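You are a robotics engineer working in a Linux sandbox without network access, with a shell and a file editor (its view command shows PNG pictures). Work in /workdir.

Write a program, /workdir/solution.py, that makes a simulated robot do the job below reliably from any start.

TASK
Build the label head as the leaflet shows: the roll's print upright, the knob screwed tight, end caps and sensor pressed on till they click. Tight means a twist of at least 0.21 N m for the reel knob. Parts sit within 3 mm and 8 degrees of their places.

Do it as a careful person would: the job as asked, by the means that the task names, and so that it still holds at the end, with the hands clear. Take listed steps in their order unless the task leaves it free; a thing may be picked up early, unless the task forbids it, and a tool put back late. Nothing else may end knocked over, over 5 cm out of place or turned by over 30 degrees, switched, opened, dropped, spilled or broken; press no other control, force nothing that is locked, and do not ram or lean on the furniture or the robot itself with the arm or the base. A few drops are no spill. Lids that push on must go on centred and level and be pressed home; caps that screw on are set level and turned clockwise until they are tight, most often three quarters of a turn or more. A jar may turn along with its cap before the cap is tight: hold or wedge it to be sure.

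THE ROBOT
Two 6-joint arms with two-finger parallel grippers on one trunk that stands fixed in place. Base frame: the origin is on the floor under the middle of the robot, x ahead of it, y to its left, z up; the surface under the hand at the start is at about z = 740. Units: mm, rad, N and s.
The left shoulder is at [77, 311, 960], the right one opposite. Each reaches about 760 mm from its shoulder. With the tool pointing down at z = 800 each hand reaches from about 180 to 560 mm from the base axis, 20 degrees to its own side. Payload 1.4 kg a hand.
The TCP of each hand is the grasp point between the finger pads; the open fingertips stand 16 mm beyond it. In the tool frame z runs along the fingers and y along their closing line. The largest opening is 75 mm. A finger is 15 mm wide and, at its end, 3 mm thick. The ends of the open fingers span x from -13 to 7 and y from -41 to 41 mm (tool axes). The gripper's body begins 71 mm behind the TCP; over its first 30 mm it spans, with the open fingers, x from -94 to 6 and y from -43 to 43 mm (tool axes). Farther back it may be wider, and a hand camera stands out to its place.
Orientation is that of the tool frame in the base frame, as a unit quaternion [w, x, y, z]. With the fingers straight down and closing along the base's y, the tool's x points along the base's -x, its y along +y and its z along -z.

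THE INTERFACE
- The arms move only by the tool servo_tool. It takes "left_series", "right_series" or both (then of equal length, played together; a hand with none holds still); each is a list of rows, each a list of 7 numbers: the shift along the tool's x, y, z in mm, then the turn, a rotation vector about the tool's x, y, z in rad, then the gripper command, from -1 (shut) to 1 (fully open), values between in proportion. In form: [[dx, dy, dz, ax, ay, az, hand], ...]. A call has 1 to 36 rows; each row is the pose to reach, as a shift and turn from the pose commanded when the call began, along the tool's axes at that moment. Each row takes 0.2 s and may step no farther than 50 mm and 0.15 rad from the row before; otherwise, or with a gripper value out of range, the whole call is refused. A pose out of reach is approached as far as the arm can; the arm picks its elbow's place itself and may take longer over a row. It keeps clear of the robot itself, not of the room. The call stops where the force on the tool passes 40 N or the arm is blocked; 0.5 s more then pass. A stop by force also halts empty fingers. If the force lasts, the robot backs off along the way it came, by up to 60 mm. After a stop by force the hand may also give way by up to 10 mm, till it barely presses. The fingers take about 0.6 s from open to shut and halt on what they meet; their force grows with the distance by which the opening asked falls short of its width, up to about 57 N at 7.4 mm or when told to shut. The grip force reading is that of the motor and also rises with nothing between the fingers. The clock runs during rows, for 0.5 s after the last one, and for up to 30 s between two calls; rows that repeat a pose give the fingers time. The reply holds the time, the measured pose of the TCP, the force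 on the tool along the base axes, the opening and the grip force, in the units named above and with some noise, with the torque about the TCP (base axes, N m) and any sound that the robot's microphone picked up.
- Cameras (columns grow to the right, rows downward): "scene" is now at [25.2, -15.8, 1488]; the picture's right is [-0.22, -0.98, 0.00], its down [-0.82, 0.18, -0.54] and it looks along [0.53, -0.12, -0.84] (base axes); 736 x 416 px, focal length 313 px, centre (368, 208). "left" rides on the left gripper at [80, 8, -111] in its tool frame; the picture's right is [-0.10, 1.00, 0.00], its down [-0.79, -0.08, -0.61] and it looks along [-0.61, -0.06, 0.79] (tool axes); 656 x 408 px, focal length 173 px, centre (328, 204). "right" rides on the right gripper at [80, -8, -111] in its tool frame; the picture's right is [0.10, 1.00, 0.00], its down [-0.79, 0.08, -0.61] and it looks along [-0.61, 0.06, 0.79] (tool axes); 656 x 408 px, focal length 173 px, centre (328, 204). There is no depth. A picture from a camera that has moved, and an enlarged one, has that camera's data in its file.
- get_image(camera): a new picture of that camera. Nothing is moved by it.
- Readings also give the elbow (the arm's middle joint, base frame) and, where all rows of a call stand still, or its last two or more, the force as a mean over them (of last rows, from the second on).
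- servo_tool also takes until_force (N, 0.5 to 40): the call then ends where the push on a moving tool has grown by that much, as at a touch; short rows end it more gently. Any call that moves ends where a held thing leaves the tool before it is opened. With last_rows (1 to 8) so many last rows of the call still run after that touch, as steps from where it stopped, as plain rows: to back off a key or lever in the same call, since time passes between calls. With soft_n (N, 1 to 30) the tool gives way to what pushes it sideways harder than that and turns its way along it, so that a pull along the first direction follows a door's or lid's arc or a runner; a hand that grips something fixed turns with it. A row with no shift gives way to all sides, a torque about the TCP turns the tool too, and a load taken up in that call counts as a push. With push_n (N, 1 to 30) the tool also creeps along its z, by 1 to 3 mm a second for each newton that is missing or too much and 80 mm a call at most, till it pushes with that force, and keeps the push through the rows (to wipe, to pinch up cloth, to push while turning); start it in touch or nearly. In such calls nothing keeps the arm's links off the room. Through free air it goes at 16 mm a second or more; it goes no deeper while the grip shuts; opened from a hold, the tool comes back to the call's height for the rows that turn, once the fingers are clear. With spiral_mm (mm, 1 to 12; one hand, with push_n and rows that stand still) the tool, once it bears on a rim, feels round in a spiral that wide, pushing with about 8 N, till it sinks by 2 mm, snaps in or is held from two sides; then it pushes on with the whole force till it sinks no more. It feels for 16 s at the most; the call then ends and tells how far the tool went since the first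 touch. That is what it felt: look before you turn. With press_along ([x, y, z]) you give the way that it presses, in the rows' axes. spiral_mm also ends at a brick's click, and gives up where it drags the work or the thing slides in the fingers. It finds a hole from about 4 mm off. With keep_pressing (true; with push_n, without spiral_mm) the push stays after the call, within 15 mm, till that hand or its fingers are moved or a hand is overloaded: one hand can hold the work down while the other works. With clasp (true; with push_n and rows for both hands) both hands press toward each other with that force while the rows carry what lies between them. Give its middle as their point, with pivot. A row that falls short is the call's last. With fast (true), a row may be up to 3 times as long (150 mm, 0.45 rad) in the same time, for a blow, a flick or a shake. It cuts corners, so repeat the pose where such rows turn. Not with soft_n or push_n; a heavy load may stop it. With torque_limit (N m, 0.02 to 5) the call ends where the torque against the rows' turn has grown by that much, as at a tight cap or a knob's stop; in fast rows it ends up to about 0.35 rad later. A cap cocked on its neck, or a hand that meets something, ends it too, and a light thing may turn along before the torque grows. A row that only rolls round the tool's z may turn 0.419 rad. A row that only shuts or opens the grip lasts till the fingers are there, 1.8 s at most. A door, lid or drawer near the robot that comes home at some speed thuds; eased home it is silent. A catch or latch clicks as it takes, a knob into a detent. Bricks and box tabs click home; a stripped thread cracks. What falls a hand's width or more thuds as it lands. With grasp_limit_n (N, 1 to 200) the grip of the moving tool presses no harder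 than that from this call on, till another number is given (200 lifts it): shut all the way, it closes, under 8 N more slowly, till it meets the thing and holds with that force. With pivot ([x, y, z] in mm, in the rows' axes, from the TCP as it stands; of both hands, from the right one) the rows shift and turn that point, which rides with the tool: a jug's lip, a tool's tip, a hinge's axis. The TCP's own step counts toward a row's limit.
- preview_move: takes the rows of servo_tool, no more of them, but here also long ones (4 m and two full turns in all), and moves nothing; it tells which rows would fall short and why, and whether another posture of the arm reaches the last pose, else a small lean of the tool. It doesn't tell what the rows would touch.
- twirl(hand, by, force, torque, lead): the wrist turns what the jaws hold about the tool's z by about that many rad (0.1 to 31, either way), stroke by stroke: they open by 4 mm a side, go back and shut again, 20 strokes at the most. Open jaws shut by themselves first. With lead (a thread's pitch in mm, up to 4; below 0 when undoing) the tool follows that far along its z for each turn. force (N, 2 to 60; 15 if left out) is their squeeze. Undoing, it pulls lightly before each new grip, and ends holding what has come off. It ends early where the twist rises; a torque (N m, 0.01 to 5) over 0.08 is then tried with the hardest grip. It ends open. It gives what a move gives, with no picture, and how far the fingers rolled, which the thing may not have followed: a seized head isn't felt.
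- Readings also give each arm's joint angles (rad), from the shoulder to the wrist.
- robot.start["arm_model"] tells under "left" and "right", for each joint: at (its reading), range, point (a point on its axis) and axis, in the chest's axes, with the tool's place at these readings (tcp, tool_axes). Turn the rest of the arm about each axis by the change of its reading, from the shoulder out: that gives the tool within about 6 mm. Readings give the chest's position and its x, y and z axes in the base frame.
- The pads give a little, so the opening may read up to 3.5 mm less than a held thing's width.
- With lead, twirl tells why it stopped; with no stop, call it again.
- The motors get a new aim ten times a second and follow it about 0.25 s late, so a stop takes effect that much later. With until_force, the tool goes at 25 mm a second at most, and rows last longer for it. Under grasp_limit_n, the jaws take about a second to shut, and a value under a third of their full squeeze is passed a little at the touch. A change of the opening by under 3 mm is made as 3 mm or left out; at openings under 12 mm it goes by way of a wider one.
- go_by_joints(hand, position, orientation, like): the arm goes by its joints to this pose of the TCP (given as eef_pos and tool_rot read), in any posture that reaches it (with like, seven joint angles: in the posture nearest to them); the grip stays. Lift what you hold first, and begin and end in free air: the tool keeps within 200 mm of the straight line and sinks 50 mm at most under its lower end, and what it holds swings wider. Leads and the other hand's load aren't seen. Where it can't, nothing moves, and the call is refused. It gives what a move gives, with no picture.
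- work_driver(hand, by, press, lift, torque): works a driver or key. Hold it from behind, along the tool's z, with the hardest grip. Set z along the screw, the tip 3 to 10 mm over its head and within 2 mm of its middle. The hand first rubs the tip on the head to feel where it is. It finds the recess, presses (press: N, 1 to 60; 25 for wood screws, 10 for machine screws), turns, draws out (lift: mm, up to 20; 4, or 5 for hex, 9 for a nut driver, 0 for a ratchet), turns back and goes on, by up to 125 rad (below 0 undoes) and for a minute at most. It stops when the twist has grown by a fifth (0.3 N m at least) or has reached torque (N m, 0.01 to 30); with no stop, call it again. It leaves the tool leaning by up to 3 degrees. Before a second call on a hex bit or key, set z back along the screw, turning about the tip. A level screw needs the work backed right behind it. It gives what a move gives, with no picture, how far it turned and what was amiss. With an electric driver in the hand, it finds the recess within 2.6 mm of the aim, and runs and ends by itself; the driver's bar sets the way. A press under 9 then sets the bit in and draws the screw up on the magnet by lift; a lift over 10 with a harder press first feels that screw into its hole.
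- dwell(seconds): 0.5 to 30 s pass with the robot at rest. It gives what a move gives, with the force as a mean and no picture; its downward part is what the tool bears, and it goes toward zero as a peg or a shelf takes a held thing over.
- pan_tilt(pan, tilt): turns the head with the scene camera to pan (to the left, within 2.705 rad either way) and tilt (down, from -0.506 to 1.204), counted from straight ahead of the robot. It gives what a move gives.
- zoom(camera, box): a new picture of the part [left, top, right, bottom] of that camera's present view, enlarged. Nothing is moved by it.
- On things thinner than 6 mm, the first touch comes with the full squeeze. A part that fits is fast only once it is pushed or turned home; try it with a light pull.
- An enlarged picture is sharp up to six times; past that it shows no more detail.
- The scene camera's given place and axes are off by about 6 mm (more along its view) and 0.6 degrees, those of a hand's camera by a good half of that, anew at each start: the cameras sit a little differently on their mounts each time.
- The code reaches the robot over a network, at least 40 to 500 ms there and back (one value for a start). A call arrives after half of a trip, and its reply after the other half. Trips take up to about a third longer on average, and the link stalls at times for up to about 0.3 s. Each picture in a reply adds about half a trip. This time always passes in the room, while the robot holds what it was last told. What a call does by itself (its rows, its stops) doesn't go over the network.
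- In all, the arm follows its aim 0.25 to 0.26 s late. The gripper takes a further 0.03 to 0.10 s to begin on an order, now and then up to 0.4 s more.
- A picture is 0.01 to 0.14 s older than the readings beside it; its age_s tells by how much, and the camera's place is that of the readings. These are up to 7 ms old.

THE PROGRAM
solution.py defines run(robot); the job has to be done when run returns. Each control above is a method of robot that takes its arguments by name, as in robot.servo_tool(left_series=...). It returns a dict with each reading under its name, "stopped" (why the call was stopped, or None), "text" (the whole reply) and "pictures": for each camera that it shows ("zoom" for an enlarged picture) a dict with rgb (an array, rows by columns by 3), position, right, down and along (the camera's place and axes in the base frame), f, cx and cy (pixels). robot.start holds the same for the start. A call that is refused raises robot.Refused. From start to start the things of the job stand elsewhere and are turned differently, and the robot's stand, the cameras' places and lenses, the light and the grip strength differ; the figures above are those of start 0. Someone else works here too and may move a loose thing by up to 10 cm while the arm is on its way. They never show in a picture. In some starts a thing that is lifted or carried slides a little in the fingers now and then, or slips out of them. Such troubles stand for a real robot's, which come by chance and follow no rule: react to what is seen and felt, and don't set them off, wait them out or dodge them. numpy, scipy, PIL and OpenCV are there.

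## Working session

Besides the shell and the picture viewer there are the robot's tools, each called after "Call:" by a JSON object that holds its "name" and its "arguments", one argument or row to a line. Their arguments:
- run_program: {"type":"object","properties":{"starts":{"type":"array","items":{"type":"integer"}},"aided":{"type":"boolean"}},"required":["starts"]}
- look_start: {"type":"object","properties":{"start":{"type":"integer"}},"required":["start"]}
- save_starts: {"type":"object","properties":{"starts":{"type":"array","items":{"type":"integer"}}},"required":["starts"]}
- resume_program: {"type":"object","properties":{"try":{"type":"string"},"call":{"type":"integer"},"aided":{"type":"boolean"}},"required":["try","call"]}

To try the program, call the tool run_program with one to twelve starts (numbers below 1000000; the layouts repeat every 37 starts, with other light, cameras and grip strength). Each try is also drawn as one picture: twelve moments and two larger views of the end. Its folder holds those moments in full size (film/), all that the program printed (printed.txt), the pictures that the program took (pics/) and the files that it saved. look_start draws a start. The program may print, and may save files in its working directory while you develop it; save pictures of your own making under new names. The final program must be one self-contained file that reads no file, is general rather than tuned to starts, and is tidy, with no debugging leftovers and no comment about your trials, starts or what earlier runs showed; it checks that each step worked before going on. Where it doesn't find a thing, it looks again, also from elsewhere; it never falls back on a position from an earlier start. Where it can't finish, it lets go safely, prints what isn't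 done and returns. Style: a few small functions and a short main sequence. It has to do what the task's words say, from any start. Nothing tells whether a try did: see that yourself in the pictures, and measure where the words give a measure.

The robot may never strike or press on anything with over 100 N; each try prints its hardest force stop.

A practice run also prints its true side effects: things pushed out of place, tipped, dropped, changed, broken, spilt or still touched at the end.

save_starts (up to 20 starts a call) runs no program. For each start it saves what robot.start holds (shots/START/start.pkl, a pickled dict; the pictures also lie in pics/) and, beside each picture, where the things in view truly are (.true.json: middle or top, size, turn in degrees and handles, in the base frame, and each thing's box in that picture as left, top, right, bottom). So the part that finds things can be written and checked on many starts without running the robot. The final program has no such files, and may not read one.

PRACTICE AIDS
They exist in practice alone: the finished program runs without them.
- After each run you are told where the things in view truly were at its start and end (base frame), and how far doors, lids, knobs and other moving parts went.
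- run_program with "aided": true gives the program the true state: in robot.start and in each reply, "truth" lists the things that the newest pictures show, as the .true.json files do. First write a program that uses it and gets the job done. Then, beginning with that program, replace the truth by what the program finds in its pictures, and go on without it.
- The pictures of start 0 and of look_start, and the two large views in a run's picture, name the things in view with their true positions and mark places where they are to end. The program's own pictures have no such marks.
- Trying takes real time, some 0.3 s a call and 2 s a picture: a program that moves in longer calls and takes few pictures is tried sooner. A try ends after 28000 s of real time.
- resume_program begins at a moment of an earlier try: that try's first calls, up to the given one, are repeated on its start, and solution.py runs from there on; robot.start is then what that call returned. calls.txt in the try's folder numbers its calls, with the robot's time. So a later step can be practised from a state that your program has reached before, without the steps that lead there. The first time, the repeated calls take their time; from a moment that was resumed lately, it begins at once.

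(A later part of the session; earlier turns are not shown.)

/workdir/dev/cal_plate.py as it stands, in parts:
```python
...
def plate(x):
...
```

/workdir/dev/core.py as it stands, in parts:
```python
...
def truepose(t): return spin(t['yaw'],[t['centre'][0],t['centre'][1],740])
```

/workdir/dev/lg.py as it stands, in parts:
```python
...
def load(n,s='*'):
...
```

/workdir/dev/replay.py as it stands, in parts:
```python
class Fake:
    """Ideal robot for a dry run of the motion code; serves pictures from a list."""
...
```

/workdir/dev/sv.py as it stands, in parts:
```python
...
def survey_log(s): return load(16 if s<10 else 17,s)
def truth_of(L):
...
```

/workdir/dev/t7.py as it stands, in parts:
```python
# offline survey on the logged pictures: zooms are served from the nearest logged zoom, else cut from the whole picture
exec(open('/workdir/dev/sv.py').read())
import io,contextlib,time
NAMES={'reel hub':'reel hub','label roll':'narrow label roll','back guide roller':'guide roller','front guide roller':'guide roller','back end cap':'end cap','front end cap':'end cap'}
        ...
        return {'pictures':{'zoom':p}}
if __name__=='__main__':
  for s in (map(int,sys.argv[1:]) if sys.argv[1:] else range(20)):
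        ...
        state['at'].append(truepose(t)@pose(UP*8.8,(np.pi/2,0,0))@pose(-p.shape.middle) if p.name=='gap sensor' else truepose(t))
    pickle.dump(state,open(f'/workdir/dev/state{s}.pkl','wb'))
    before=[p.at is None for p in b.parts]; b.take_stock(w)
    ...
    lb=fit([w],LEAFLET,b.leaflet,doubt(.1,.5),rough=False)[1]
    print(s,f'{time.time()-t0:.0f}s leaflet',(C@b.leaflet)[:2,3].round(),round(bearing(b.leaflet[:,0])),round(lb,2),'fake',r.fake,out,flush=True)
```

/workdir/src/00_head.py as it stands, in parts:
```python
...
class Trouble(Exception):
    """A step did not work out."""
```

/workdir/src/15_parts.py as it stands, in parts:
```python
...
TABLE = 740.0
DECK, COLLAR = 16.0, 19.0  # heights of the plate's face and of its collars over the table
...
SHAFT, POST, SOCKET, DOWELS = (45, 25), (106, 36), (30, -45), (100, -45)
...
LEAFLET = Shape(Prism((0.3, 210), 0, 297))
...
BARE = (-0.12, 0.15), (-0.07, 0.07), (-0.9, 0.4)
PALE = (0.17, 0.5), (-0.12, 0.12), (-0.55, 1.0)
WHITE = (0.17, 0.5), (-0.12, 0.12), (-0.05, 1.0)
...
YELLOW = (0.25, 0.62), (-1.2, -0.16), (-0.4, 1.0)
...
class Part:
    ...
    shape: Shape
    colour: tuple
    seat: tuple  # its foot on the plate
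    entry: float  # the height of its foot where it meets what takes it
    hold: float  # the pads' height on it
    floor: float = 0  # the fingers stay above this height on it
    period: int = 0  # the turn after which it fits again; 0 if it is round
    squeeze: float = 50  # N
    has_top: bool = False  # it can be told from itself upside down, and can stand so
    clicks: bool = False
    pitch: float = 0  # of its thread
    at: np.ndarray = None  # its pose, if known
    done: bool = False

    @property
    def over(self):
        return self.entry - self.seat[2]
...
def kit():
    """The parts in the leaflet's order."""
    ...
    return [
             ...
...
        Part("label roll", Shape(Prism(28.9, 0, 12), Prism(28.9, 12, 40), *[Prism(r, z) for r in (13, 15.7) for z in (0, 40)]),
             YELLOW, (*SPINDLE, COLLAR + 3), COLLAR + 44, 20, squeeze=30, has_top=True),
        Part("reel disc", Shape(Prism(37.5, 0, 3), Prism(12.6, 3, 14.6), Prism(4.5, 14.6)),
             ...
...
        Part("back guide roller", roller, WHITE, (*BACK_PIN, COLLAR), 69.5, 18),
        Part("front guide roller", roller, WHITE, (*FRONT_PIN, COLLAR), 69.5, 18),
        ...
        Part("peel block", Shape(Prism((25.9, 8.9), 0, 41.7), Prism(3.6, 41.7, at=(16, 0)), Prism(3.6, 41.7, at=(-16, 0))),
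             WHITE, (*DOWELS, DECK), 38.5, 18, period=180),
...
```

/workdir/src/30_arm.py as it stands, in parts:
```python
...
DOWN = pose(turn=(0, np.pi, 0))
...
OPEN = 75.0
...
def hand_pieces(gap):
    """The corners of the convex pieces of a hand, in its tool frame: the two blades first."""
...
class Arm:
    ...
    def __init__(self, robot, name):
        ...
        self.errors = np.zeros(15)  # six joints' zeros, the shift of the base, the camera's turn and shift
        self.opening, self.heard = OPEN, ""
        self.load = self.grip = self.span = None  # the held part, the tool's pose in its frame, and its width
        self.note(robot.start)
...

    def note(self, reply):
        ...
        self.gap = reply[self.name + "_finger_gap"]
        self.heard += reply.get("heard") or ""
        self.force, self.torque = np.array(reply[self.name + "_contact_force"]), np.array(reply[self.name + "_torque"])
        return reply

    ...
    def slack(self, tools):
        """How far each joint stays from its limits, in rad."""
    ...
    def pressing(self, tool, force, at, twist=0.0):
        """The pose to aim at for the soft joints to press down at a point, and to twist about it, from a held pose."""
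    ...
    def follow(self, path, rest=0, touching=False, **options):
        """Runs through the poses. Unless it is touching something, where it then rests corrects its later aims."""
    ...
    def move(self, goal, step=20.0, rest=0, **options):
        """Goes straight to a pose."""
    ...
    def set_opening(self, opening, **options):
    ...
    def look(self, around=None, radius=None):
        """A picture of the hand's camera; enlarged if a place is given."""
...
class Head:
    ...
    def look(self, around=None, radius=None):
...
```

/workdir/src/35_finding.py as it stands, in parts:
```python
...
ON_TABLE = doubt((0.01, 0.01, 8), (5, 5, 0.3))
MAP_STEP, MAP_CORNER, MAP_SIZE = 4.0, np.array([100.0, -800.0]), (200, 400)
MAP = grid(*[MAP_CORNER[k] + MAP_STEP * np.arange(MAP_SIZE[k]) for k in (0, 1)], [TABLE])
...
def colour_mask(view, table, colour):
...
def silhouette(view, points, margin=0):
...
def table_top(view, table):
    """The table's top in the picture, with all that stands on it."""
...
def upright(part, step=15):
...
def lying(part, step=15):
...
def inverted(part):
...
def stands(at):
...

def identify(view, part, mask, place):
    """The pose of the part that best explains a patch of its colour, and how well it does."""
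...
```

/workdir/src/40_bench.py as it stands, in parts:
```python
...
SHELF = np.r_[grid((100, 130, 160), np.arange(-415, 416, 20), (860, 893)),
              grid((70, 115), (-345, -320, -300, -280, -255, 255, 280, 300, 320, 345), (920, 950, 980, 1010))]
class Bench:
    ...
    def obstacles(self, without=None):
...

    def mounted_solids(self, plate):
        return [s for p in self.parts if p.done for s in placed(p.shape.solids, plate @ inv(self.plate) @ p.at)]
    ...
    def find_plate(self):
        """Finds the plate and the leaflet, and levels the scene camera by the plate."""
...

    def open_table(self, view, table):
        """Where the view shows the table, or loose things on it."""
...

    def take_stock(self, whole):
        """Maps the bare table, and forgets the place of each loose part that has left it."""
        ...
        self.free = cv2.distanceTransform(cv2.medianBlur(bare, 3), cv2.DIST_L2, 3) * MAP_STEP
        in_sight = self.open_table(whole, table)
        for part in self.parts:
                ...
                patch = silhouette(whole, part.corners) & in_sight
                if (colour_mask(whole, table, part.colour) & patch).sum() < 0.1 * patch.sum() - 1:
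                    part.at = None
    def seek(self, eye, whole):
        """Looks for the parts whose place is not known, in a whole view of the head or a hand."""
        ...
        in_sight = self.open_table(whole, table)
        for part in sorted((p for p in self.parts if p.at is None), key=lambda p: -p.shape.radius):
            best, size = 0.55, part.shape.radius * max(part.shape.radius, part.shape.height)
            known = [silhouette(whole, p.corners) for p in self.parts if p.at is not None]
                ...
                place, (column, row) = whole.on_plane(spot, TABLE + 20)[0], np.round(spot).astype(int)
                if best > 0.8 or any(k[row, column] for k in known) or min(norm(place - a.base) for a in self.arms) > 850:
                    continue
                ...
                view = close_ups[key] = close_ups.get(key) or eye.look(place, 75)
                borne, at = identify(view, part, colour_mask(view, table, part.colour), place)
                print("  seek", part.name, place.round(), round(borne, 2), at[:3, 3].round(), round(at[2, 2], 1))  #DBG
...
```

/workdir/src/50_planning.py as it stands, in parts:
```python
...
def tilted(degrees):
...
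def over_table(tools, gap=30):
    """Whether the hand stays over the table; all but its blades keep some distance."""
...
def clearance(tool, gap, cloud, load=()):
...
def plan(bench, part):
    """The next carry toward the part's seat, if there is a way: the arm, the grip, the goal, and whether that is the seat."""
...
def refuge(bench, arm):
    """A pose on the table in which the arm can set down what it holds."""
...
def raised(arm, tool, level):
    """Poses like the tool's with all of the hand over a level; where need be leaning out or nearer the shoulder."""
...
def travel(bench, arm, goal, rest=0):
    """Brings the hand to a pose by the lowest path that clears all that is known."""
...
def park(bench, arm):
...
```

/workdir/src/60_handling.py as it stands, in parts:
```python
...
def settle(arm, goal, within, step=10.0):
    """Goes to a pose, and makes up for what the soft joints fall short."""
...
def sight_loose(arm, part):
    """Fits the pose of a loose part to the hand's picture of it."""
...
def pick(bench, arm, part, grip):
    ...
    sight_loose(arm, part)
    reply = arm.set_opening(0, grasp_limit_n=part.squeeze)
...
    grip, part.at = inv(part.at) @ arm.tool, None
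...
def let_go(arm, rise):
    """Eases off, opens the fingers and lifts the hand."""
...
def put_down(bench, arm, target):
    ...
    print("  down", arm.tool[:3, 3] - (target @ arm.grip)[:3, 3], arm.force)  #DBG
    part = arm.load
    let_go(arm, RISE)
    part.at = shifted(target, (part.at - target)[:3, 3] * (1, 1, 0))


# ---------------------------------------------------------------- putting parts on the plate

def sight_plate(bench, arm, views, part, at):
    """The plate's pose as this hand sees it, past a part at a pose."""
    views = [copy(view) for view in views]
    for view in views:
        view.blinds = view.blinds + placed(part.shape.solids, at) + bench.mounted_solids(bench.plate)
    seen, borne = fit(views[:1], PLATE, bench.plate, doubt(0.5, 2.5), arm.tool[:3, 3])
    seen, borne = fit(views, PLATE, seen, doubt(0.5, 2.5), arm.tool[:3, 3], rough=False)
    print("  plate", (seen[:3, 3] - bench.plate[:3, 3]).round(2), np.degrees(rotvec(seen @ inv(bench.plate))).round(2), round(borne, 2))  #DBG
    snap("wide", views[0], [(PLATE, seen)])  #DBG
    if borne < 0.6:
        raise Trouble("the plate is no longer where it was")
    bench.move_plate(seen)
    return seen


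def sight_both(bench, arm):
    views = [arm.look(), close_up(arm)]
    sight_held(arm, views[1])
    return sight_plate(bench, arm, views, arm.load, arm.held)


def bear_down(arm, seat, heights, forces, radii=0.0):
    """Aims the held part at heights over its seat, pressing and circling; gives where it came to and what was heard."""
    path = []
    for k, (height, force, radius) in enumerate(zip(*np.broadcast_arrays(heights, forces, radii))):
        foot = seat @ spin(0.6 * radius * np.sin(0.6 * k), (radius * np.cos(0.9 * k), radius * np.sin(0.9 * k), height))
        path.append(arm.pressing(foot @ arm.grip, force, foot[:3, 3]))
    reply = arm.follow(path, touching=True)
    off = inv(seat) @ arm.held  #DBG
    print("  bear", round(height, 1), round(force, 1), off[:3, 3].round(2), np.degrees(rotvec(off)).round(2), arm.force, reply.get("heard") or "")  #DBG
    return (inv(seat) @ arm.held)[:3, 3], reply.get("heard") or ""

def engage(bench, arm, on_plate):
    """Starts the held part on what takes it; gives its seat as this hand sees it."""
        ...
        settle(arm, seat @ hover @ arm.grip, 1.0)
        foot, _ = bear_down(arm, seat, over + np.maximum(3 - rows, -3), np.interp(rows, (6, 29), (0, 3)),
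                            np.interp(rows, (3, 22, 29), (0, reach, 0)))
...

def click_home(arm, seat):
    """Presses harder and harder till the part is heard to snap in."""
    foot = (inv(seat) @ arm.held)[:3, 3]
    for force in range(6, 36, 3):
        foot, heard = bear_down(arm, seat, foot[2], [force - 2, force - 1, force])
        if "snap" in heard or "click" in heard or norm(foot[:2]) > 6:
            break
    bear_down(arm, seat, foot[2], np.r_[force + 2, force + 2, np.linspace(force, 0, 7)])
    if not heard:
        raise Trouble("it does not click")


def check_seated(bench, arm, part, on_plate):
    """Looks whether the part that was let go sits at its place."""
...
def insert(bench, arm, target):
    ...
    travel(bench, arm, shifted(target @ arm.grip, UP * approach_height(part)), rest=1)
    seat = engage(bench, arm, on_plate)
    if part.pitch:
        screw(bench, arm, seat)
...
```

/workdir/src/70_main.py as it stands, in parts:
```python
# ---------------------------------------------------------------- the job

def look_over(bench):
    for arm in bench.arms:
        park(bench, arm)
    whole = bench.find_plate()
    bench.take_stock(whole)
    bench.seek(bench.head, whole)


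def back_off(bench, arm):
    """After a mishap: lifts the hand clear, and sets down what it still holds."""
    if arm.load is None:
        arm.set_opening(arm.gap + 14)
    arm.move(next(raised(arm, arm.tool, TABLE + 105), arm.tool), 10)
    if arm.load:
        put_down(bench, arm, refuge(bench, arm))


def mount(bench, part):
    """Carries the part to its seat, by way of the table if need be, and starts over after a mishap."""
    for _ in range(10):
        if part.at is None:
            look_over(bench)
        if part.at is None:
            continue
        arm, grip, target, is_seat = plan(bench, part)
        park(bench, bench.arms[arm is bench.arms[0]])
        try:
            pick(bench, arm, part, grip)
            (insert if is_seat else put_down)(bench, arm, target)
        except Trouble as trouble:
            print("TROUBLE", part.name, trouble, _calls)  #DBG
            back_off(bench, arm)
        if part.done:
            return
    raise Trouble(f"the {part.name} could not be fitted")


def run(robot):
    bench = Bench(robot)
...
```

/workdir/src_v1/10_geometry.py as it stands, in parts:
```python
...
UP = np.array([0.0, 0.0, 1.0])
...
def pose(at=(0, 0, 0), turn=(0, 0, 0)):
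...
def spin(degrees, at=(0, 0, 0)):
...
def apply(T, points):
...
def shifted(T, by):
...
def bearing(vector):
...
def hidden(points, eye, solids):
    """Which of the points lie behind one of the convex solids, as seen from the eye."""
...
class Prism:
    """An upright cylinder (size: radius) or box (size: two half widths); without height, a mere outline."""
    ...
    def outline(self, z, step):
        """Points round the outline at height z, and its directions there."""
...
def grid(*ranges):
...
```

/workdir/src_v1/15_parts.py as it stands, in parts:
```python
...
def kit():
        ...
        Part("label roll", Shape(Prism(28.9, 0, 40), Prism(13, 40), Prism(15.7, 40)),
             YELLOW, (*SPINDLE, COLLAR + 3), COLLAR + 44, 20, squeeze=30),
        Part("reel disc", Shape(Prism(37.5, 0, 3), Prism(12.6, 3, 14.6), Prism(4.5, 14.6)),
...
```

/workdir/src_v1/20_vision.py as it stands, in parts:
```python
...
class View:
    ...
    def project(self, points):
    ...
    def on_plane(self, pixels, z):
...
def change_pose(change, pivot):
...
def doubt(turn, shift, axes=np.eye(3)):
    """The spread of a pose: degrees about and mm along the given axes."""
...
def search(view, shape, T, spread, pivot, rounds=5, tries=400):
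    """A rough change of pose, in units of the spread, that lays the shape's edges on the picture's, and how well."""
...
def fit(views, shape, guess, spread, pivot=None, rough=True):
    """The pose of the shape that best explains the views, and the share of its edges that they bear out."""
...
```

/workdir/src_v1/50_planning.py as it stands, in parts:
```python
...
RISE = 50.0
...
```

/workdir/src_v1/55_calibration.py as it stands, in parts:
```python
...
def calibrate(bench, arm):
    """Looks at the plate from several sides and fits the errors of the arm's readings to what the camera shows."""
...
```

View /workdir/pics/a.png

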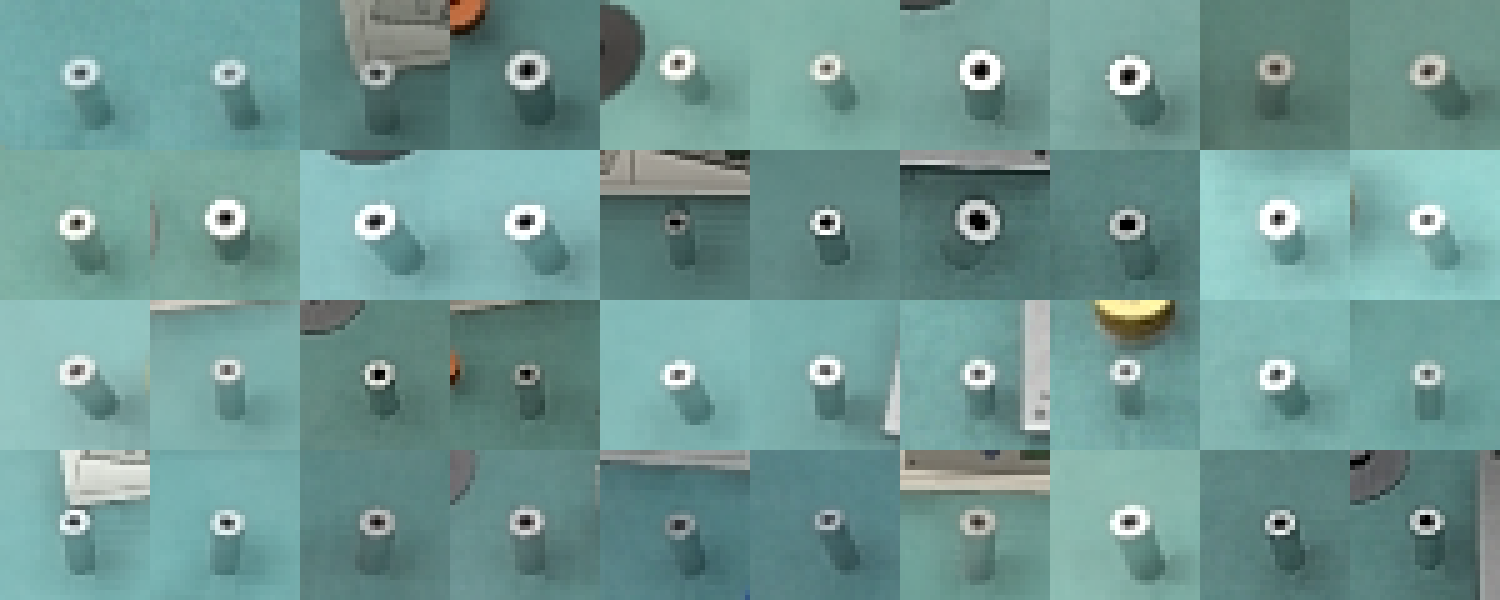

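```bash
cd /workdir && cat > dev/ed.py <<'EOF'
def sub(f,a,b,n=1):
    f='/workdir/src/'+f; s=open(f).read(); assert a in s,(f,a); open(f,'w').write(s.replace(a,b,n))
def swap(f,start,end,new):
    """Replaces from `start` up to (not including) `end`; end None = to the end of the file."""
    f='/workdir/src/'+f; s=open(f).read(); i=s.index(start); j=len(s) if end is None else s.index(end,i+1)
    open(f,'w').write(s[:i]+new+s[j:])
EOF
python - <<'EOF'
exec(open('/workdir/dev/ed.py').read())
f='15_parts.py'
sub(f,'Prism(28.9, 0, 12), Prism(28.9, 12, 40), *','Prism(28.9, 0, 40), *')
sub(f,'squeeze=30, has_top=True)','squeeze=30)')
sub(f,'PALE = (0.17, 0.5)','PALE = (0.15, 0.5)')
sub(f,'roller, WHITE,','roller, PALE,',2)
sub(f,'             WHITE, (*DOWELS','             PALE, (*DOWELS')
sub(f,'# it can be told from itself upside down, and can stand so','# it can stand upside down, and has another outline then')
swap('35_finding.py','def identify',None,'''def read_print(view, mask, part, at):
    """The roll's pose, turned over if its yellow band is not the upper one."""
    shares = []
    for z in (5, 35):
        ring = Prism(29.3, z).outline(z, 3)[0]
        ring = ring[~hidden(ring, apply(inv(at), view.camera[:3, 3]), part.shape.solids)]
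        column, row = np.clip(np.round(view.project(apply(at, ring))), 0, view.size - 1).astype(int).T
        shares.append(mask[row, column].sum() / max(len(ring), 1))
    return at if shares[1] >= shares[0] else at @ pose(UP * part.shape.height) @ DOWN


def identify(view, part, mask, place):
    """The pose of the part that best explains a patch of its colour, and how well it does; standing is likelier."""
    trials, results = [], []
    for rest in upright(part) + lying(part) + inverted(part):
        top = apply(rest, part.shape.vertices)[:, 2].max()
        height = top if part.colour is PALE else part.floor or 0.7 * top
        guess = shifted(rest, view.on_plane(view.project(place), TABLE + height)[0] - UP * height)
        change, match = search(view, part.shape, guess, ON_TABLE, apply(guess, part.shape.middle), 3, 60)
        trials.append((match + 0.2 * stands(rest), change_pose(ON_TABLE @ change, apply(guess, part.shape.middle)) @ guess))
    for _, guess in sorted(trials, key=lambda trial: -trial[0])[:6]:
        at, borne = fit([view], part.shape, guess, ON_TABLE / 2)
        corners = apply(at, part.shape.vertices)
        top = silhouette(view, corners[corners[:, 2] > corners[:, 2].max() - 4])
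        results.append((borne * min(1.0, (mask & top).sum() / (0.3 * top.sum() + 1)) - 0.1 * (not stands(at)), at))
    borne, at = max(results, key=lambda result: result[0])
    return borne, read_print(view, mask, part, at) if part.colour is YELLOW else at


''')
f='40_bench.py'
swap(f,'    def open_table','    def take_stock','''    def uncovered(self, view):
        """Where the view shows neither the leaflet nor the plate with its parts."""
        covers = [apply(self.leaflet, grid([0], (-218, 218), (-2, 305))), apply(self.plate, grid((-141, 141), (-76, 76), (4, DECK)))]
        covers += [p.corners for p in self.parts if p.done]
        return 1 - np.bitwise_or.reduce([silhouette(view, cover, 1) for cover in covers])

''')
sub(f,'in_sight = self.open_table(whole, table)','in_sight = self.uncovered(whole)')
sub(f,'in_sight = self.open_table(whole, table)','in_sight = self.uncovered(whole) & table_top(whole, table)')
sub(f,'< 0.1 * patch.sum() - 1','< 0.06 * patch.sum() - 1')
sub(f,'identify(view, part, colour_mask(view, table, part.colour), place)','identify(view, part, colour_mask(view, table, part.colour) & self.uncovered(view), place)')
sub(f,'best, size = 0.55,','best, size = 0.5,')
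sub(f,'if best > 0.8 or','if best > 0.78 or')
EOF
python dev/t7.py
```

```text
0 7s leaflet [749. -53.] -1 0.92 fake 1 []
1 5s leaflet [798. -98.] 13 0.78 fake 1 ['MISSING front guide roller']
2 5s leaflet [699. -57.] 3 0.85 fake 0 []
3 6s leaflet [750. -64.] 14 0.93 fake 1 []
4 6s leaflet [675.   1.] 4 0.87 fake 1 []
5 6s leaflet [681. -62.] 18 0.89 fake 1 []
6 6s leaflet [708.  65.] -2 0.93 fake 1 []
7 6s leaflet [700.  86.] 2 0.9 fake 2 []
8 6s leaflet [631. -54.] 5 0.8 fake 1 []
9 6s leaflet [700. -81.] 5 0.92 fake 1 []
10 8s leaflet [788.   5.] 8 0.88 fake 6 []
11 6s leaflet [736.  33.] 14 0.91 fake 2 []
12 7s leaflet [776. -68.] 0 0.88 fake 2 []
13 7s leaflet [ 749. -117.] -3 0.89 fake 2 ['MISSING peel block']
14 6s leaflet [751. -59.] 2 0.9 fake 1 []
15 8s leaflet [755. -61.] 9 0.93 fake 6 ['MISSING front guide roller']
16 6s leaflet [692. -16.] -6 0.81 fake 1 []
17 6s leaflet [720.  82.] -5 0.91 fake 1 []
18 9s leaflet [732.  46.] -2 0.92 fake 6 []
19 5s leaflet [ 683. -131.] 0 0.89 fake 0 []
```

```bash
cd /workdir && python - <<'EOF'
exec(open('/workdir/dev/ed.py').read())
f='40_bench.py'
sub(f,'(-218, 218), (-2, 305)','(-220, 220), (0, 310)')
sub(f,'''    def uncovered(self''','''    def sight_leaflet(self):
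        """An enlarged view of the leaflet's foot, before which pale parts are hard to make out."""
        view = self.head.look(self.leaflet[:3, 3], 140)
        self.leaflet, _ = fit([view], LEAFLET, self.leaflet, doubt((0.2, 0.5, 1), (3, 3, 0.5)), self.leaflet[:3, 3], rough=False)
        return view

    def uncovered(self''')
sub(f,'''    def mounted_solids(self''','''    def missing(self):
        return [p for p in self.parts if p.at is None]

    def mounted_solids(self''')
sub(f,'sorted((p for p in self.parts if p.at is None), key','sorted(self.missing(), key')
f='60_handling.py'
sub(f,'''    part = arm.load
    let_go(arm, RISE)
    part.at = shifted(target, (part.at - target)[:3, 3] * (1, 1, 0))
''','''    part = arm.load
    let_go(arm, RISE)
    part.at = shifted(target, (part.at - target)[:3, 3] * (1, 1, 0))


def fingertips_on(bench, arm, part):
    """The least awkward way to set the shut fingertips on the part's top and draw it nearer: the tool's pose, the pull."""
    cloud, outward = bench.obstacles(part), bearing(part.middle - arm.base)
    for aside, tilt, roll in sorted(grid((0, -25, 25), range(30, 73, 6), (0, -90, 90)), key=lambda way: abs(way).sum()):
        tool = spin(outward) @ tilted(tilt) @ spin(roll)
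        height = part.corners[:, 2].max() - apply(tool, np.concatenate(hand_pieces(0)[:2]))[:, 2].min()
        tool = shifted(tool, np.r_[(part.middle - apply(tool, (1, 0, 14)))[:2], height])
        pull = apply(spin(outward + aside), (-55, 0, 0))
        stops = [shifted(tool, by) for by in (0 * UP, RISE * UP, pull / 2, pull)]
        room = min(norm(cloud - part.middle - share * pull, axis=1).min() for share in (0.5, 1)) - part.shape.radius
        if room > 8 and all(over_table(T, 0) and (arm.slack(T) > LEAST_SLACK).all() and clearance(T, 0, cloud) > 5 for T in stops):
            return tool, pull
    raise Trouble("it is out of reach")


def drag(bench, arm, part):
    """Draws a part that no grip reaches over the table, toward the arm."""
    tool, pull = fingertips_on(bench, arm, part)
    planned, arm.opening = part.middle, 0
    travel(bench, arm, shifted(tool, UP * RISE), rest=1)
    for height in (25, 6):
        settle(arm, shifted(tool, (part.middle - planned) * (1, 1, 0) + UP * height), 1.5)
        sight_loose(arm, part)
    tool = shifted(tool, (part.middle - planned) * (1, 1, 0))
    path = [shifted(tool, UP * height) for height in (4, 2, 0, -1, -2)] + [shifted(tool, pull * k / 16 - 2 * UP) for k in range(17)]
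    arm.follow([arm.pressing(T, min(k / 2, 2.5), T[:3, 3]) for k, T in enumerate(path)], touching=True)
    print("  dragged", (arm.tool - path[-1])[:3, 3], arm.force)  #DBG
    part.at = shifted(part.at, pull)
    arm.move(shifted(path[-1], UP * RISE), 12)
''')
sub(f,'''    """Aims the held part at heights over its seat, pressing and circling; gives where it came to and what was heard."""''','''    """Aims the held part at heights over its seat, pressing and circling; gives where its foot came to."""''')
sub(f,'''    reply = arm.follow(path, touching=True)
    off =''','''    arm.follow(path, touching=True)
    off =''')
sub(f,'''arm.force, reply.get("heard") or "")  #DBG
    return (inv(seat) @ arm.held)[:3, 3], reply.get("heard") or ""''','''arm.force, arm.heard)  #DBG
    return (inv(seat) @ arm.held)[:3, 3]''')
sub(f,'foot, _ = bear_down','foot = bear_down',3)
swap(f,'def click_home','def check_seated','''def click_home(arm, seat):
    """Presses harder and harder till the part is heard to snap in."""
    foot = (inv(seat) @ arm.held)[:3, 3]
    for force in range(6, 36, 3):
        foot = bear_down(arm, seat, foot[2], [force - 2, force - 1, force])
        if arm.clicked or norm(foot[:2]) > 6:
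            break
    bear_down(arm, seat, foot[2], np.r_[force + 2, force + 2, np.linspace(force, 0, 7)])
    if not arm.clicked:
        raise Trouble("it does not click")


''')
sub(f,'arm.force, arm.heard)','arm.force, arm.clicked)')
sub(f,'''    seat = engage(bench, arm, on_plate)
''','''    arm.clicked = False
    seat = engage(bench, arm, on_plate)
''')
sub(f,'''    reply = arm.set_opening(0, grasp_limit_n=part.squeeze)
    print("  grip", width, arm.gap, reply[arm.name + "_finger_force"])  #DBG''','''    arm.set_opening(0, grasp_limit_n=part.squeeze)
    print("  grip", round(width, 1), arm.gap)  #DBG''')
f='30_arm.py'
sub(f,'self.opening, self.heard = OPEN, ""','self.opening, self.clicked = OPEN, False')
sub(f,'''        self.heard += reply.get("heard") or ""
''','''        self.clicked |= any(sound in (reply.get("heard") or "") for sound in ("snap", "click"))
        if reply.get("heard"): print("    HEARD", reply["heard"])  #DBG
''')
open('/workdir/src/70_main.py','w').write('''# ---------------------------------------------------------------- the job

def look_over(bench):
    """Finds the plate and the loose parts with the head's camera."""
    for arm in bench.arms:
        park(bench, arm)
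    whole = bench.find_plate()
    bench.take_stock(whole)
    bench.seek(bench.head, whole)
    if bench.missing():
        bench.seek(bench.head, bench.sight_leaflet())


def look_around(bench):
    """Looks with the hands' cameras for the parts that the head's does not find."""
    for arm in bench.arms:
        for turn in (-35, 15):
            if bench.missing():
                travel(bench, arm, spin(turn * arm.side, arm.base) @ pose((430, 0, 0)) @ tilted(5), rest=1)
                bench.seek(arm, arm.look())
        park(bench, arm)


def back_off(bench, arm):
    """After a mishap: lifts the hand clear, and sets down what it still holds."""
    if arm.load is None:
        arm.set_opening(arm.gap + 14)
    arm.move(next(raised(arm, arm.tool, TABLE + 105), arm.tool), 10)
    if arm.load:
        put_down(bench, arm, refuge(bench, arm))


def advance(bench, part):
    """Takes the part one step further: to its seat, else to a better place on the table."""
    step = plan(bench, part)
    arm = step[0] if step else min(bench.arms, key=lambda arm: norm(arm.base - part.middle))
    park(bench, bench.arms[arm is bench.arms[0]])
    try:
        if step:
            _, grip, goal, is_seat = step
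            pick(bench, arm, part, grip)
            (insert if is_seat else put_down)(bench, arm, goal)
        else:
            drag(bench, arm, part)
    except (Trouble, bench.robot.Refused) as trouble:
        print(f"The {part.name}: {trouble}; trying again.")
        back_off(bench, arm)


def mount(bench, part):
    for _ in range(12):
        if part.at is None:
            look_around(bench)
        if part.at is not None:
            advance(bench, part)
        if part.done:
            return
        part.at = None
        look_over(bench)
    raise Trouble(f"the {part.name} could not be fitted")


def run(robot):
    bench = Bench(robot)
    try:
        look_over(bench)
        for arm in bench.arms:
            calibrate(bench, arm)
        look_around(bench)
        for part in bench.parts:
            mount(bench, part)
    except Trouble as trouble:
        print(f"Stopped: {trouble}. Not fitted: {', '.join(p.name for p in bench.parts if not p.done)}.")
    for arm in bench.arms:
        park(bench, arm)
''')
EOF
cat > dev/plansim.py <<'EOF'
exec(open('/workdir/dev/sv.py').read())
import io,contextlib,time
START=pickle.load(open('/workdir/shots/0/start.pkl','rb'))
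def make(s,seed=None):
    st=pickle.load(open(f'/workdir/dev/state{s}.pkl','rb')); b=Bench(Fake(START,[])); b.plate,b.leaflet=st['plate'],st['leaflet']
    for p,at in zip(b.parts,st['at']): p.at=at
    if seed is not None:
        rng=np.random.default_rng(seed)
        for p in b.parts:
            for _ in range(50):
                at=change_pose(np.r_[0,0,rng.uniform(-3.2,3.2),rng.uniform(-75,75,2),0],p.middle)@p.at; m=apply(at,p.shape.middle)
                if m[0]>220 and min(norm(m-(77,311*k,960)) for k in (1,-1))<750 and norm((b.obstacles(p)[len(SHELF):]-m)[:,:2],axis=1).min()>p.shape.radius+22 and apply(inv(b.leaflet),m)[0]<0: p.at=at; break
    return b
def refresh(b):
    bare=np.ones(len(MAP),np.uint8); bare[(MAP[:,0]<215)|(abs(MAP[:,1])>560)|(MAP[:,0]>b.leaflet[0,3]-30)]=0
    loc=apply(inv(b.plate),MAP); bare[(abs(loc[:,0])<140)&(abs(loc[:,1])<75)]=0
    for p in b.parts: bare[norm((MAP-p.middle)[:,:2],axis=1)<p.shape.radius+5]=0
    b.free=cv2.distanceTransform(bare.reshape(MAP_SIZE),cv2.DIST_L2,3)*MAP_STEP
def simulate(b):
    out=[]
    for p in b.parts:
        o=''
        for k in range(6):
            refresh(b); buf=io.StringIO()
            with contextlib.redirect_stdout(buf): step=plan(b,p)
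            if not step:
                arm=min(b.arms,key=lambda arm:norm(arm.base-p.middle)); d=norm((p.middle-arm.base)[:2])
                try: tool,pull=fingertips_on(b,arm,p)
                except Trouble: o+=f'FAIL:{p.name.split()[-1]}@{d:.0f}'; break
                p.at=shifted(p.at,pull); o+=f'DRAG:{p.name.split()[-1]}@{d:.0f}'; continue
            arm,grip,target,is_seat=step
            w=buf.getvalue().split(); o+=f"{arm.name[0]}{w[w.index('tilt')+1]}({float(w[w.index('cost')+1]):.0f})"
            p.at=target
            if is_seat: break
        p.done=True; p.at=b.plate@pose(p.seat); out.append(o)
    return ' '.join(out)
if __name__=='__main__':
    for a in sys.argv[1:]:
        s,*seed=map(int,a.split(':')); t0=time.time(); r=simulate(make(s,*seed)); print(a,f'{time.time()-t0:.0f}s',r,flush=True)
EOF
python dev/t7.py 1 13 15; python - <<'EOF'
# states for the planner from the truth
exec(open('/workdir/dev/t7.py').read().split("if __name__")[0])
for s in range(20):
    st=pickle.load(open(f'/workdir/dev/state{s}.pkl','rb')); T=truth_of(survey_log(s)); used=[]; st['at']=[]
    for p in kit():
        t=[t for t in T if t['name']==NAMES.get(p.name,p.name) and not any(t is u for u in used)][0]; used.append(t)
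        st['at'].append(truepose(t)@pose(UP*8.8,(np.pi/2,0,0))@pose(-p.shape.middle) if p.name=='gap sensor' else truepose(t))
    pickle.dump(st,open(f'/workdir/dev/state{s}.pkl','wb'))
EOF
sed -i '/pickle.dump(state/d' dev/t7.py
(python dev/plansim.py 0 1 2 3 4 5 6 7 8 9 > /tmp/a.txt 2>&1 &  python dev/plansim.py 10 11 12 13 14 15 16 17 18 19 > /tmp/b.txt 2>&1; wait); cat /tmp/a.txt /tmp/b.txt
```

```text
1 5s leaflet [798. -98.] 13 0.78 fake 1 []
13 5s leaflet [ 749. -117.] -3 0.89 fake 0 []
15 6s leaflet [755. -61.] 9 0.93 fake 6 ['MISSING front guide roller']
0 8s l24(9) l24(10) l24(8) l30(35) l-6(2)r18(6) l48(27) l36(17) r24(7) r30(11) r6(1) r0(0) r-39(29)
1 8s l30(11) l18(4) l18(4) l24(24) l51(41) l-6(2) r24(11)l30(11) r30(11) r36(16) r36(20) r18(7) r-39(30)
2 10s l0(0)r0(0) r24(7) r0(0) r18(14) r36(16) l24(7) r0(1) r0(1) r0(0) r0(1) r0(0) r48(16)r12(2)
3 8s r18(4) l0(0)r18(4) l0(0)r18(4) r36(28) r0(2) r18(4) r30(20) r-6(2) r0(0) r6(1) r0(0) r48(16)r12(2)
4 14s l0(0) l0(0) l0(0) l0(9) r18(4) l0(0) r18(4) r0(0) l30(12) r24(9) l36(18) r6(0)r-39(29)
5 10s l0(0) l0(0) l0(0) l0(9) l12(2) l0(0) r6(1) r0(0) r0(0) r0(1) l24(8) r-39(29)
6 10s l0(0) l0(0) l0(0) l6(11) l18(5) l0(0) r36(16) r24(7) r24(7) r30(12) r6(0) DRAG:sensor@664r54(20)l6(1)
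7 8s l0(1) l0(0) l0(0) l0(9) l30(11) l18(4) r0(0) r24(7) r18(4) r6(1) r6(0) r48(16)r6(1)
8 8s r0(1) l24(7) r18(5) r24(19) r0(2) l18(5) r0(0) r0(6) r0(0) r12(2) r0(5) r-39(30)
9 10s l0(0) l0(0) l24(7) l0(9) l0(1) l0(0) r36(18) r0(0) r0(0) r0(1) r-6(0) r48(16)r12(2)
10 11s l30(11) l30(11) r0(0) l30(7)r6(9) l0(0)r24(7) l42(14)r0(2) r18(7) DRAG:cap@736r48(28) r42(37) r30(21) r36(24) r48(16)r24(7)
11 9s l42(21) l42(23) r36(17) l30(7)r30(34) r18(4) l30(10) r0(0) r12(3) r42(21) r0(1) r0(0) r-39(30)
12 11s l30(12) r24(7) l54(37) r42(36) l0(0)r18(6) l24(7) r24(8) r0(0) r0(0) r6(1) r0(0) r36(11)l-39(29)
13 13s l24(7) l36(15) r18(4) l30(30) r12(2) l18(5) FAIL:cap@668 r0(0) r0(0) r0(1) r42(37) r0(0)r-39(29)
14 13s l0(0) l24(7) l0(0) l42(33) l18(6) l30(10) r0(0) r0(0) r24(7) r36(18) r51(39) r-36(31)
15 11s r18(4) l24(8) l24(7) r36(29) l36(24) r30(12) r30(11) r24(7) r0(0) r0(1) r0(0) r24(5)l-39(29)
16 13s r0(0) l18(4) l18(4) l18(19) r0(1) l24(7) r0(0) r0(0) r0(0) r6(1) r24(7) r18(4)l-39(30)
17 7s l0(1) l0(0) l24(9) l6(9) l24(8) l57(39) l18(4) r0(0)l0(0) l36(16) l24(8) l12(3) r-39(30)
18 12s l36(16) l-6(3) l-6(2) l12(15) r48(29) l0(0) r18(4) r0(0) r0(0) r6(1) r0(0) r24(5)r-39(29)
19 11s l42(21) r0(2) l24(8) r12(11) l0(0)r6(0) r12(4) r6(5) r0(0) r0(0) r0(1) r0(0) DRAG:sensor@574r-39(31)
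```

```bash
cd /workdir; ls; wc -l src/*.py; cat dev/mk.sh; cat src/00_head.py src/10_geometry.py src/15_parts.py
```

```text
__pycache__
dev
pics
runs
shots
solution.py
src
src_v1
start0
   20 src/00_head.py
  144 src/10_geometry.py
   95 src/15_parts.py
  127 src/20_vision.py
  182 src/30_arm.py
  130 src/35_finding.py
   99 src/40_bench.py
  200 src/50_planning.py
   41 src/55_calibration.py
  218 src/60_handling.py
   76 src/65_screwing.py
   75 src/70_main.py
 1407 total
#!/bin/bash
cd /workdir && cat src/*.py "$@" dev/snap.py dev/logwrap.py > solution.py && python -m py_compile solution.py
"""Builds the label head as its leaflet shows. Lengths are in mm, angles in degrees unless they are joints."""
from copy import copy
from dataclasses import dataclass
from functools import cached_property, lru_cache

import cv2
import numpy as np
from numpy.linalg import inv, norm
from scipy.optimize import least_squares
from scipy.spatial import ConvexHull
from scipy.spatial.transform import Rotation
from scipy.stats import theilslopes

cv2.setNumThreads(1)


class Trouble(Exception):
    """A step did not work out."""


# ---------------------------------------------------------------- poses and shapes

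UP = np.array([0.0, 0.0, 1.0])


def rot(vector):
    return cv2.Rodrigues(np.asarray(vector, float))[0]


def rotvec(R):
    return Rotation.from_matrix(R[:3, :3]).as_rotvec()


def pose(at=(0, 0, 0), turn=(0, 0, 0)):
    T = np.eye(4)
    T[:3, :3], T[:3, 3] = rot(turn), at
    return T


def spin(degrees, at=(0, 0, 0)):
    return pose(at, UP * np.radians(degrees))


def apply(T, points):
    return np.asarray(points, float) @ T[:3, :3].T + T[:3, 3]


def shifted(T, by):
    return pose(by) @ T


def between(a, b, share):
    return shifted(a, share * (b - a)[:3, 3]) @ pose(turn=share * rotvec(inv(a) @ b))


def steps_to(start, goal, shift, turn):
    count = int(max(norm((goal - start)[:3, 3]) / shift, norm(rotvec(inv(start) @ goal)) / turn)) + 1
    return [between(start, goal, (k + 1) / count) for k in range(count)]


def bearing(vector):
    return np.degrees(np.arctan2(vector[1], vector[0]))


def angle_between(a, b):
    return np.degrees(np.arctan2(norm(np.cross(a, b)), np.dot(a, b)))


def hull(points):
    """The convex hull of the points as rows [normal, offset]; inside, all rows give less than zero."""
    return np.unique(ConvexHull(points).equations.round(5), axis=0)


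def depth_in(planes, points):
    return -(points @ planes[:, :3].T + planes[:, 3]).max(axis=-1)


def hidden(points, eye, solids):
    """Which of the points lie behind one of the convex solids, as seen from the eye."""
    behind = np.zeros(len(points), bool)
    for planes in solids:
        start = planes[:, :3] @ eye + planes[:, 3] + 0.15
        slope = (points - eye) @ planes[:, :3].T
        cut = -start / np.where(abs(slope) < 1e-9, 1e-9, slope)
        enter = np.where(slope <= -1e-9, cut, 0).max(axis=1)
        behind |= np.maximum(enter, 0) < np.minimum(np.where(slope > -1e-9, cut, 1).min(axis=1), 1)
    return behind


class Prism:
    """An upright cylinder (size: radius) or box (size: two half widths); without height, a mere outline."""

    def __init__(self, size, bottom, top=None, at=(0, 0)):
        self.size, self.bottom, self.top = size, bottom, bottom if top is None else top
        self.at, self.round = np.array(at, float), np.isscalar(size)
        self.solid = self.top > self.bottom

    def outline(self, z, step):
        """Points round the outline at height z, and its directions there."""
        if self.round:
            a = np.linspace(0, 2 * np.pi, max(12, int(6.3 * self.size / step)), endpoint=False)
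            return (np.c_[self.at + self.size * np.c_[np.cos(a), np.sin(a)], 0 * a + z],
                    np.c_[-np.sin(a), np.cos(a), 0 * a])
        corners = np.c_[self.corners(), [z] * 4]
        return stack(line(corners[k - 1], corners[k], step) for k in range(4))

    def corners(self):
        if self.round:
            return self.outline(0, self.size / 4)[0][:, :2]
        return self.at + np.array([[1, 1], [-1, 1], [-1, -1], [1, -1]]) * self.size

    def vertices(self):
        return np.array([[*c, z] for c in self.corners() for z in (self.bottom, self.top)])

    def edges(self, eye, step):
        found = [self.outline(z, step) for z in {self.bottom, self.top}]
        if self.top - self.bottom > 5:
            uprights = self.corners()
            if self.round:
                to_eye = eye[:2] - self.at
                half = np.arccos(min(1, self.size / max(norm(to_eye), 1e-6)))
                a = np.radians(bearing(to_eye)) + np.array([half, -half])
                uprights = self.at + self.size * np.c_[np.cos(a), np.sin(a)]
            found += [line([*c, self.bottom], [*c, self.top], step) for c in uprights]
        return stack(found)


def line(a, b, step):
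    a, b = np.array(a), np.array(b)
    count = max(2, int(norm(b - a) / step))
    return a + np.outer((np.arange(count) + 0.5) / count, b - a), np.tile((b - a) / norm(b - a), (count, 1))


def stack(pairs):
    return tuple(np.concatenate(column) for column in zip(*pairs))


class Shape:
    """A rigid thing made of prisms; its origin is the middle of its foot."""

    def __init__(self, *prisms):
        self.prisms = prisms
        bodies = [p for p in prisms if p.solid]
        self.vertices = np.concatenate([p.vertices() for p in bodies])
        self.solids = [hull(p.vertices()) for p in bodies]
        self.height = self.vertices[:, 2].max()
        self.radius = norm(self.vertices[:, :2], axis=1).max()
        self.middle = UP * self.height / 2
        self.cloud = np.concatenate([p.outline(z, 8)[0] for p in bodies for z in np.arange(p.top, p.bottom, -15)])

    def edges(self, eye, step):
        points, along = stack(p.edges(eye, step) for p in self.prisms)
        seen = ~hidden(points, eye, self.solids)
        return points[seen], along[seen]


def grid(*ranges):
    return np.stack(np.meshgrid(*ranges, indexing="ij"), axis=-1).reshape(-1, len(ranges)).astype(float)


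def placed(solids, T):
    return [planes @ inv(T) for planes in solids]


# ---------------------------------------------------------------- the kit

TABLE = 740.0
DECK, COLLAR = 16.0, 19.0  # heights of the plate's face and of its collars over the table
SPINDLE, BACK_PIN, FRONT_PIN = (-90, 20), (-12, 40), (-30, -45)
SHAFT, POST, SOCKET, DOWELS = (45, 25), (106, 36), (30, -45), (100, -45)

PLATE = Shape(
    Prism((139, 74), 5.7, DECK),
    Prism(12, DECK, COLLAR, SPINDLE), Prism(4, COLLAR, 91.2, SPINDLE),
    Prism(8, DECK, COLLAR, BACK_PIN), Prism(4, COLLAR, 68.5, BACK_PIN),
    Prism(8, DECK, COLLAR, FRONT_PIN), Prism(4, COLLAR, 68.5, FRONT_PIN),
    Prism(12, DECK, COLLAR, SHAFT), Prism((5, 5), COLLAR, 53.4, SHAFT),
    Prism(18, DECK, COLLAR, POST), Prism(12.4, COLLAR, 53.2, POST),
    Prism(3, DECK, 37.5, (84, -45)), Prism(3, DECK, 37.5, (116, -45)),
    Prism((20.2, 12.2), DECK, 23.1, SOCKET), Prism((17.5, 9.5), 23.1, at=SOCKET))
PLATE_FACE = grid(np.arange(-130, 131, 20), np.arange(-60, 61, 20), [DECK])
LEAFLET = Shape(Prism((0.3, 210), 0, 297))
LEAFLET_FACE = grid([0], np.arange(-210, 211, 14), np.arange(0, 300, 18))

# Colours are ranges of log(red / green), log(blue / green) and log(green), each counted from the table's own.
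BARE = (-0.12, 0.15), (-0.07, 0.07), (-0.9, 0.4)
PALE = (0.15, 0.5), (-0.12, 0.12), (-0.55, 1.0)
WHITE = (0.17, 0.5), (-0.12, 0.12), (-0.05, 1.0)
GREY = (0.18, 0.5), (-0.08, 0.12), (-0.7, 0.2)
BLACK = (0.08, 0.5), (-0.08, 0.12), (-2.2, -0.25)
YELLOW = (0.25, 0.62), (-1.2, -0.16), (-0.4, 1.0)
BROWN = (0.25, 0.68), (-0.55, -0.14), (-1.6, 0.25)
ORANGE = (0.62, 1.1), (-0.8, -0.16), (-0.7, 0.4)
RED = (0.75, 1.7), (-0.22, 0.1), (-1.9, -0.3)
BLUE = (-0.6, 0.2), (0.28, 1.0), (-1.4, 0.1)
GREEN = (-0.7, 0.05), (-0.8, -0.22), (-1.3, 0.3)


@dataclass(eq=False)
class Part:
    name: str
    shape: Shape
    colour: tuple
    seat: tuple  # its foot on the plate
    entry: float  # the height of its foot where it meets what takes it
    hold: float  # the pads' height on it
    floor: float = 0  # the fingers stay above this height on it
    period: int = 0  # the turn after which it fits again; 0 if it is round
    squeeze: float = 50  # N
    has_top: bool = False  # it can stand upside down, and has another outline then
    clicks: bool = False
    pitch: float = 0  # of its thread
    at: np.ndarray = None  # its pose, if known
    done: bool = False

    @property
    def over(self):
        return self.entry - self.seat[2]

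    @property
    def corners(self):
        return apply(self.at, self.shape.vertices)

    @property
    def middle(self):
        return apply(self.at, self.shape.middle)

    def width(self, grip):
        """How wide it is between the fingers."""
        return np.ptp(self.shape.vertices[self.shape.vertices[:, 2] >= self.floor] @ grip[:3, 1])


def kit():
    """The parts in the leaflet's order."""
    roller = Shape(Prism(10, 0.5, 41.3), Prism(4.55, 41.7), Prism(4.55, 0.1))
    cap = Shape(Prism(9, 0, 12), Prism(7, 12, 14), Prism(4, 0))
    return [
        Part("reel hub", Shape(Prism(37.5, 0, 3), Prism(12.4, 3, 43), Prism(11.4, 44), Prism(4.5, 43.3)),
             BLACK, (*SPINDLE, COLLAR), 92, 24, floor=3.1),
        Part("label roll", Shape(Prism(28.9, 0, 40), *[Prism(r, z) for r in (13, 15.7) for z in (0, 40)]),
             YELLOW, (*SPINDLE, COLLAR + 3), COLLAR + 44, 20, squeeze=30),
        Part("reel disc", Shape(Prism(37.5, 0, 3), Prism(12.6, 3, 14.6), Prism(4.5, 14.6)),
             GREY, (*SPINDLE, COLLAR + 44.3), 92, 10.5, floor=3.1),
        Part("reel knob", Shape(Prism(10, 0, 5), Prism(15.5, 5, 16.3), Prism(4.3, 16.3)),
             ORANGE, (*SPINDLE, COLLAR + 59.3), 92, 9, has_top=True, pitch=1.25),
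        Part("back guide roller", roller, PALE, (*BACK_PIN, COLLAR), 69.5, 18),
        Part("front guide roller", roller, PALE, (*FRONT_PIN, COLLAR), 69.5, 18),
        Part("back end cap", cap, BLUE, (*BACK_PIN, COLLAR + 42), 69.5, 8, has_top=True, clicks=True),
        Part("front end cap", cap, BLUE, (*FRONT_PIN, COLLAR + 42), 69.5, 8, has_top=True, clicks=True),
        Part("card core", Shape(Prism(16.5, 0, 41.6), Prism(13, 41.6)),
             BROWN, (*POST, COLLAR), 54.5, 20, squeeze=10),
        Part("drive roller", Shape(Prism(16, 0.8, 41), Prism((5.5, 5.5), 41.8)),
             RED, (*SHAFT, COLLAR), 54.5, 18, period=90),
        Part("peel block", Shape(Prism((25.9, 8.9), 0, 41.7), Prism(3.6, 41.7, at=(16, 0)), Prism(3.6, 41.7, at=(-16, 0))),
             PALE, (*DOWELS, DECK), 38.5, 18, period=180),
        Part("gap sensor", Shape(Prism((16.8, 8.8), 0, 16), *[Prism((16.8, 3), 16, 47.2, (0, y)) for y in (-5.8, 5.8)]),
             GREEN, (*SOCKET, DECK), 23, 22, period=180, has_top=True, clicks=True)]
```

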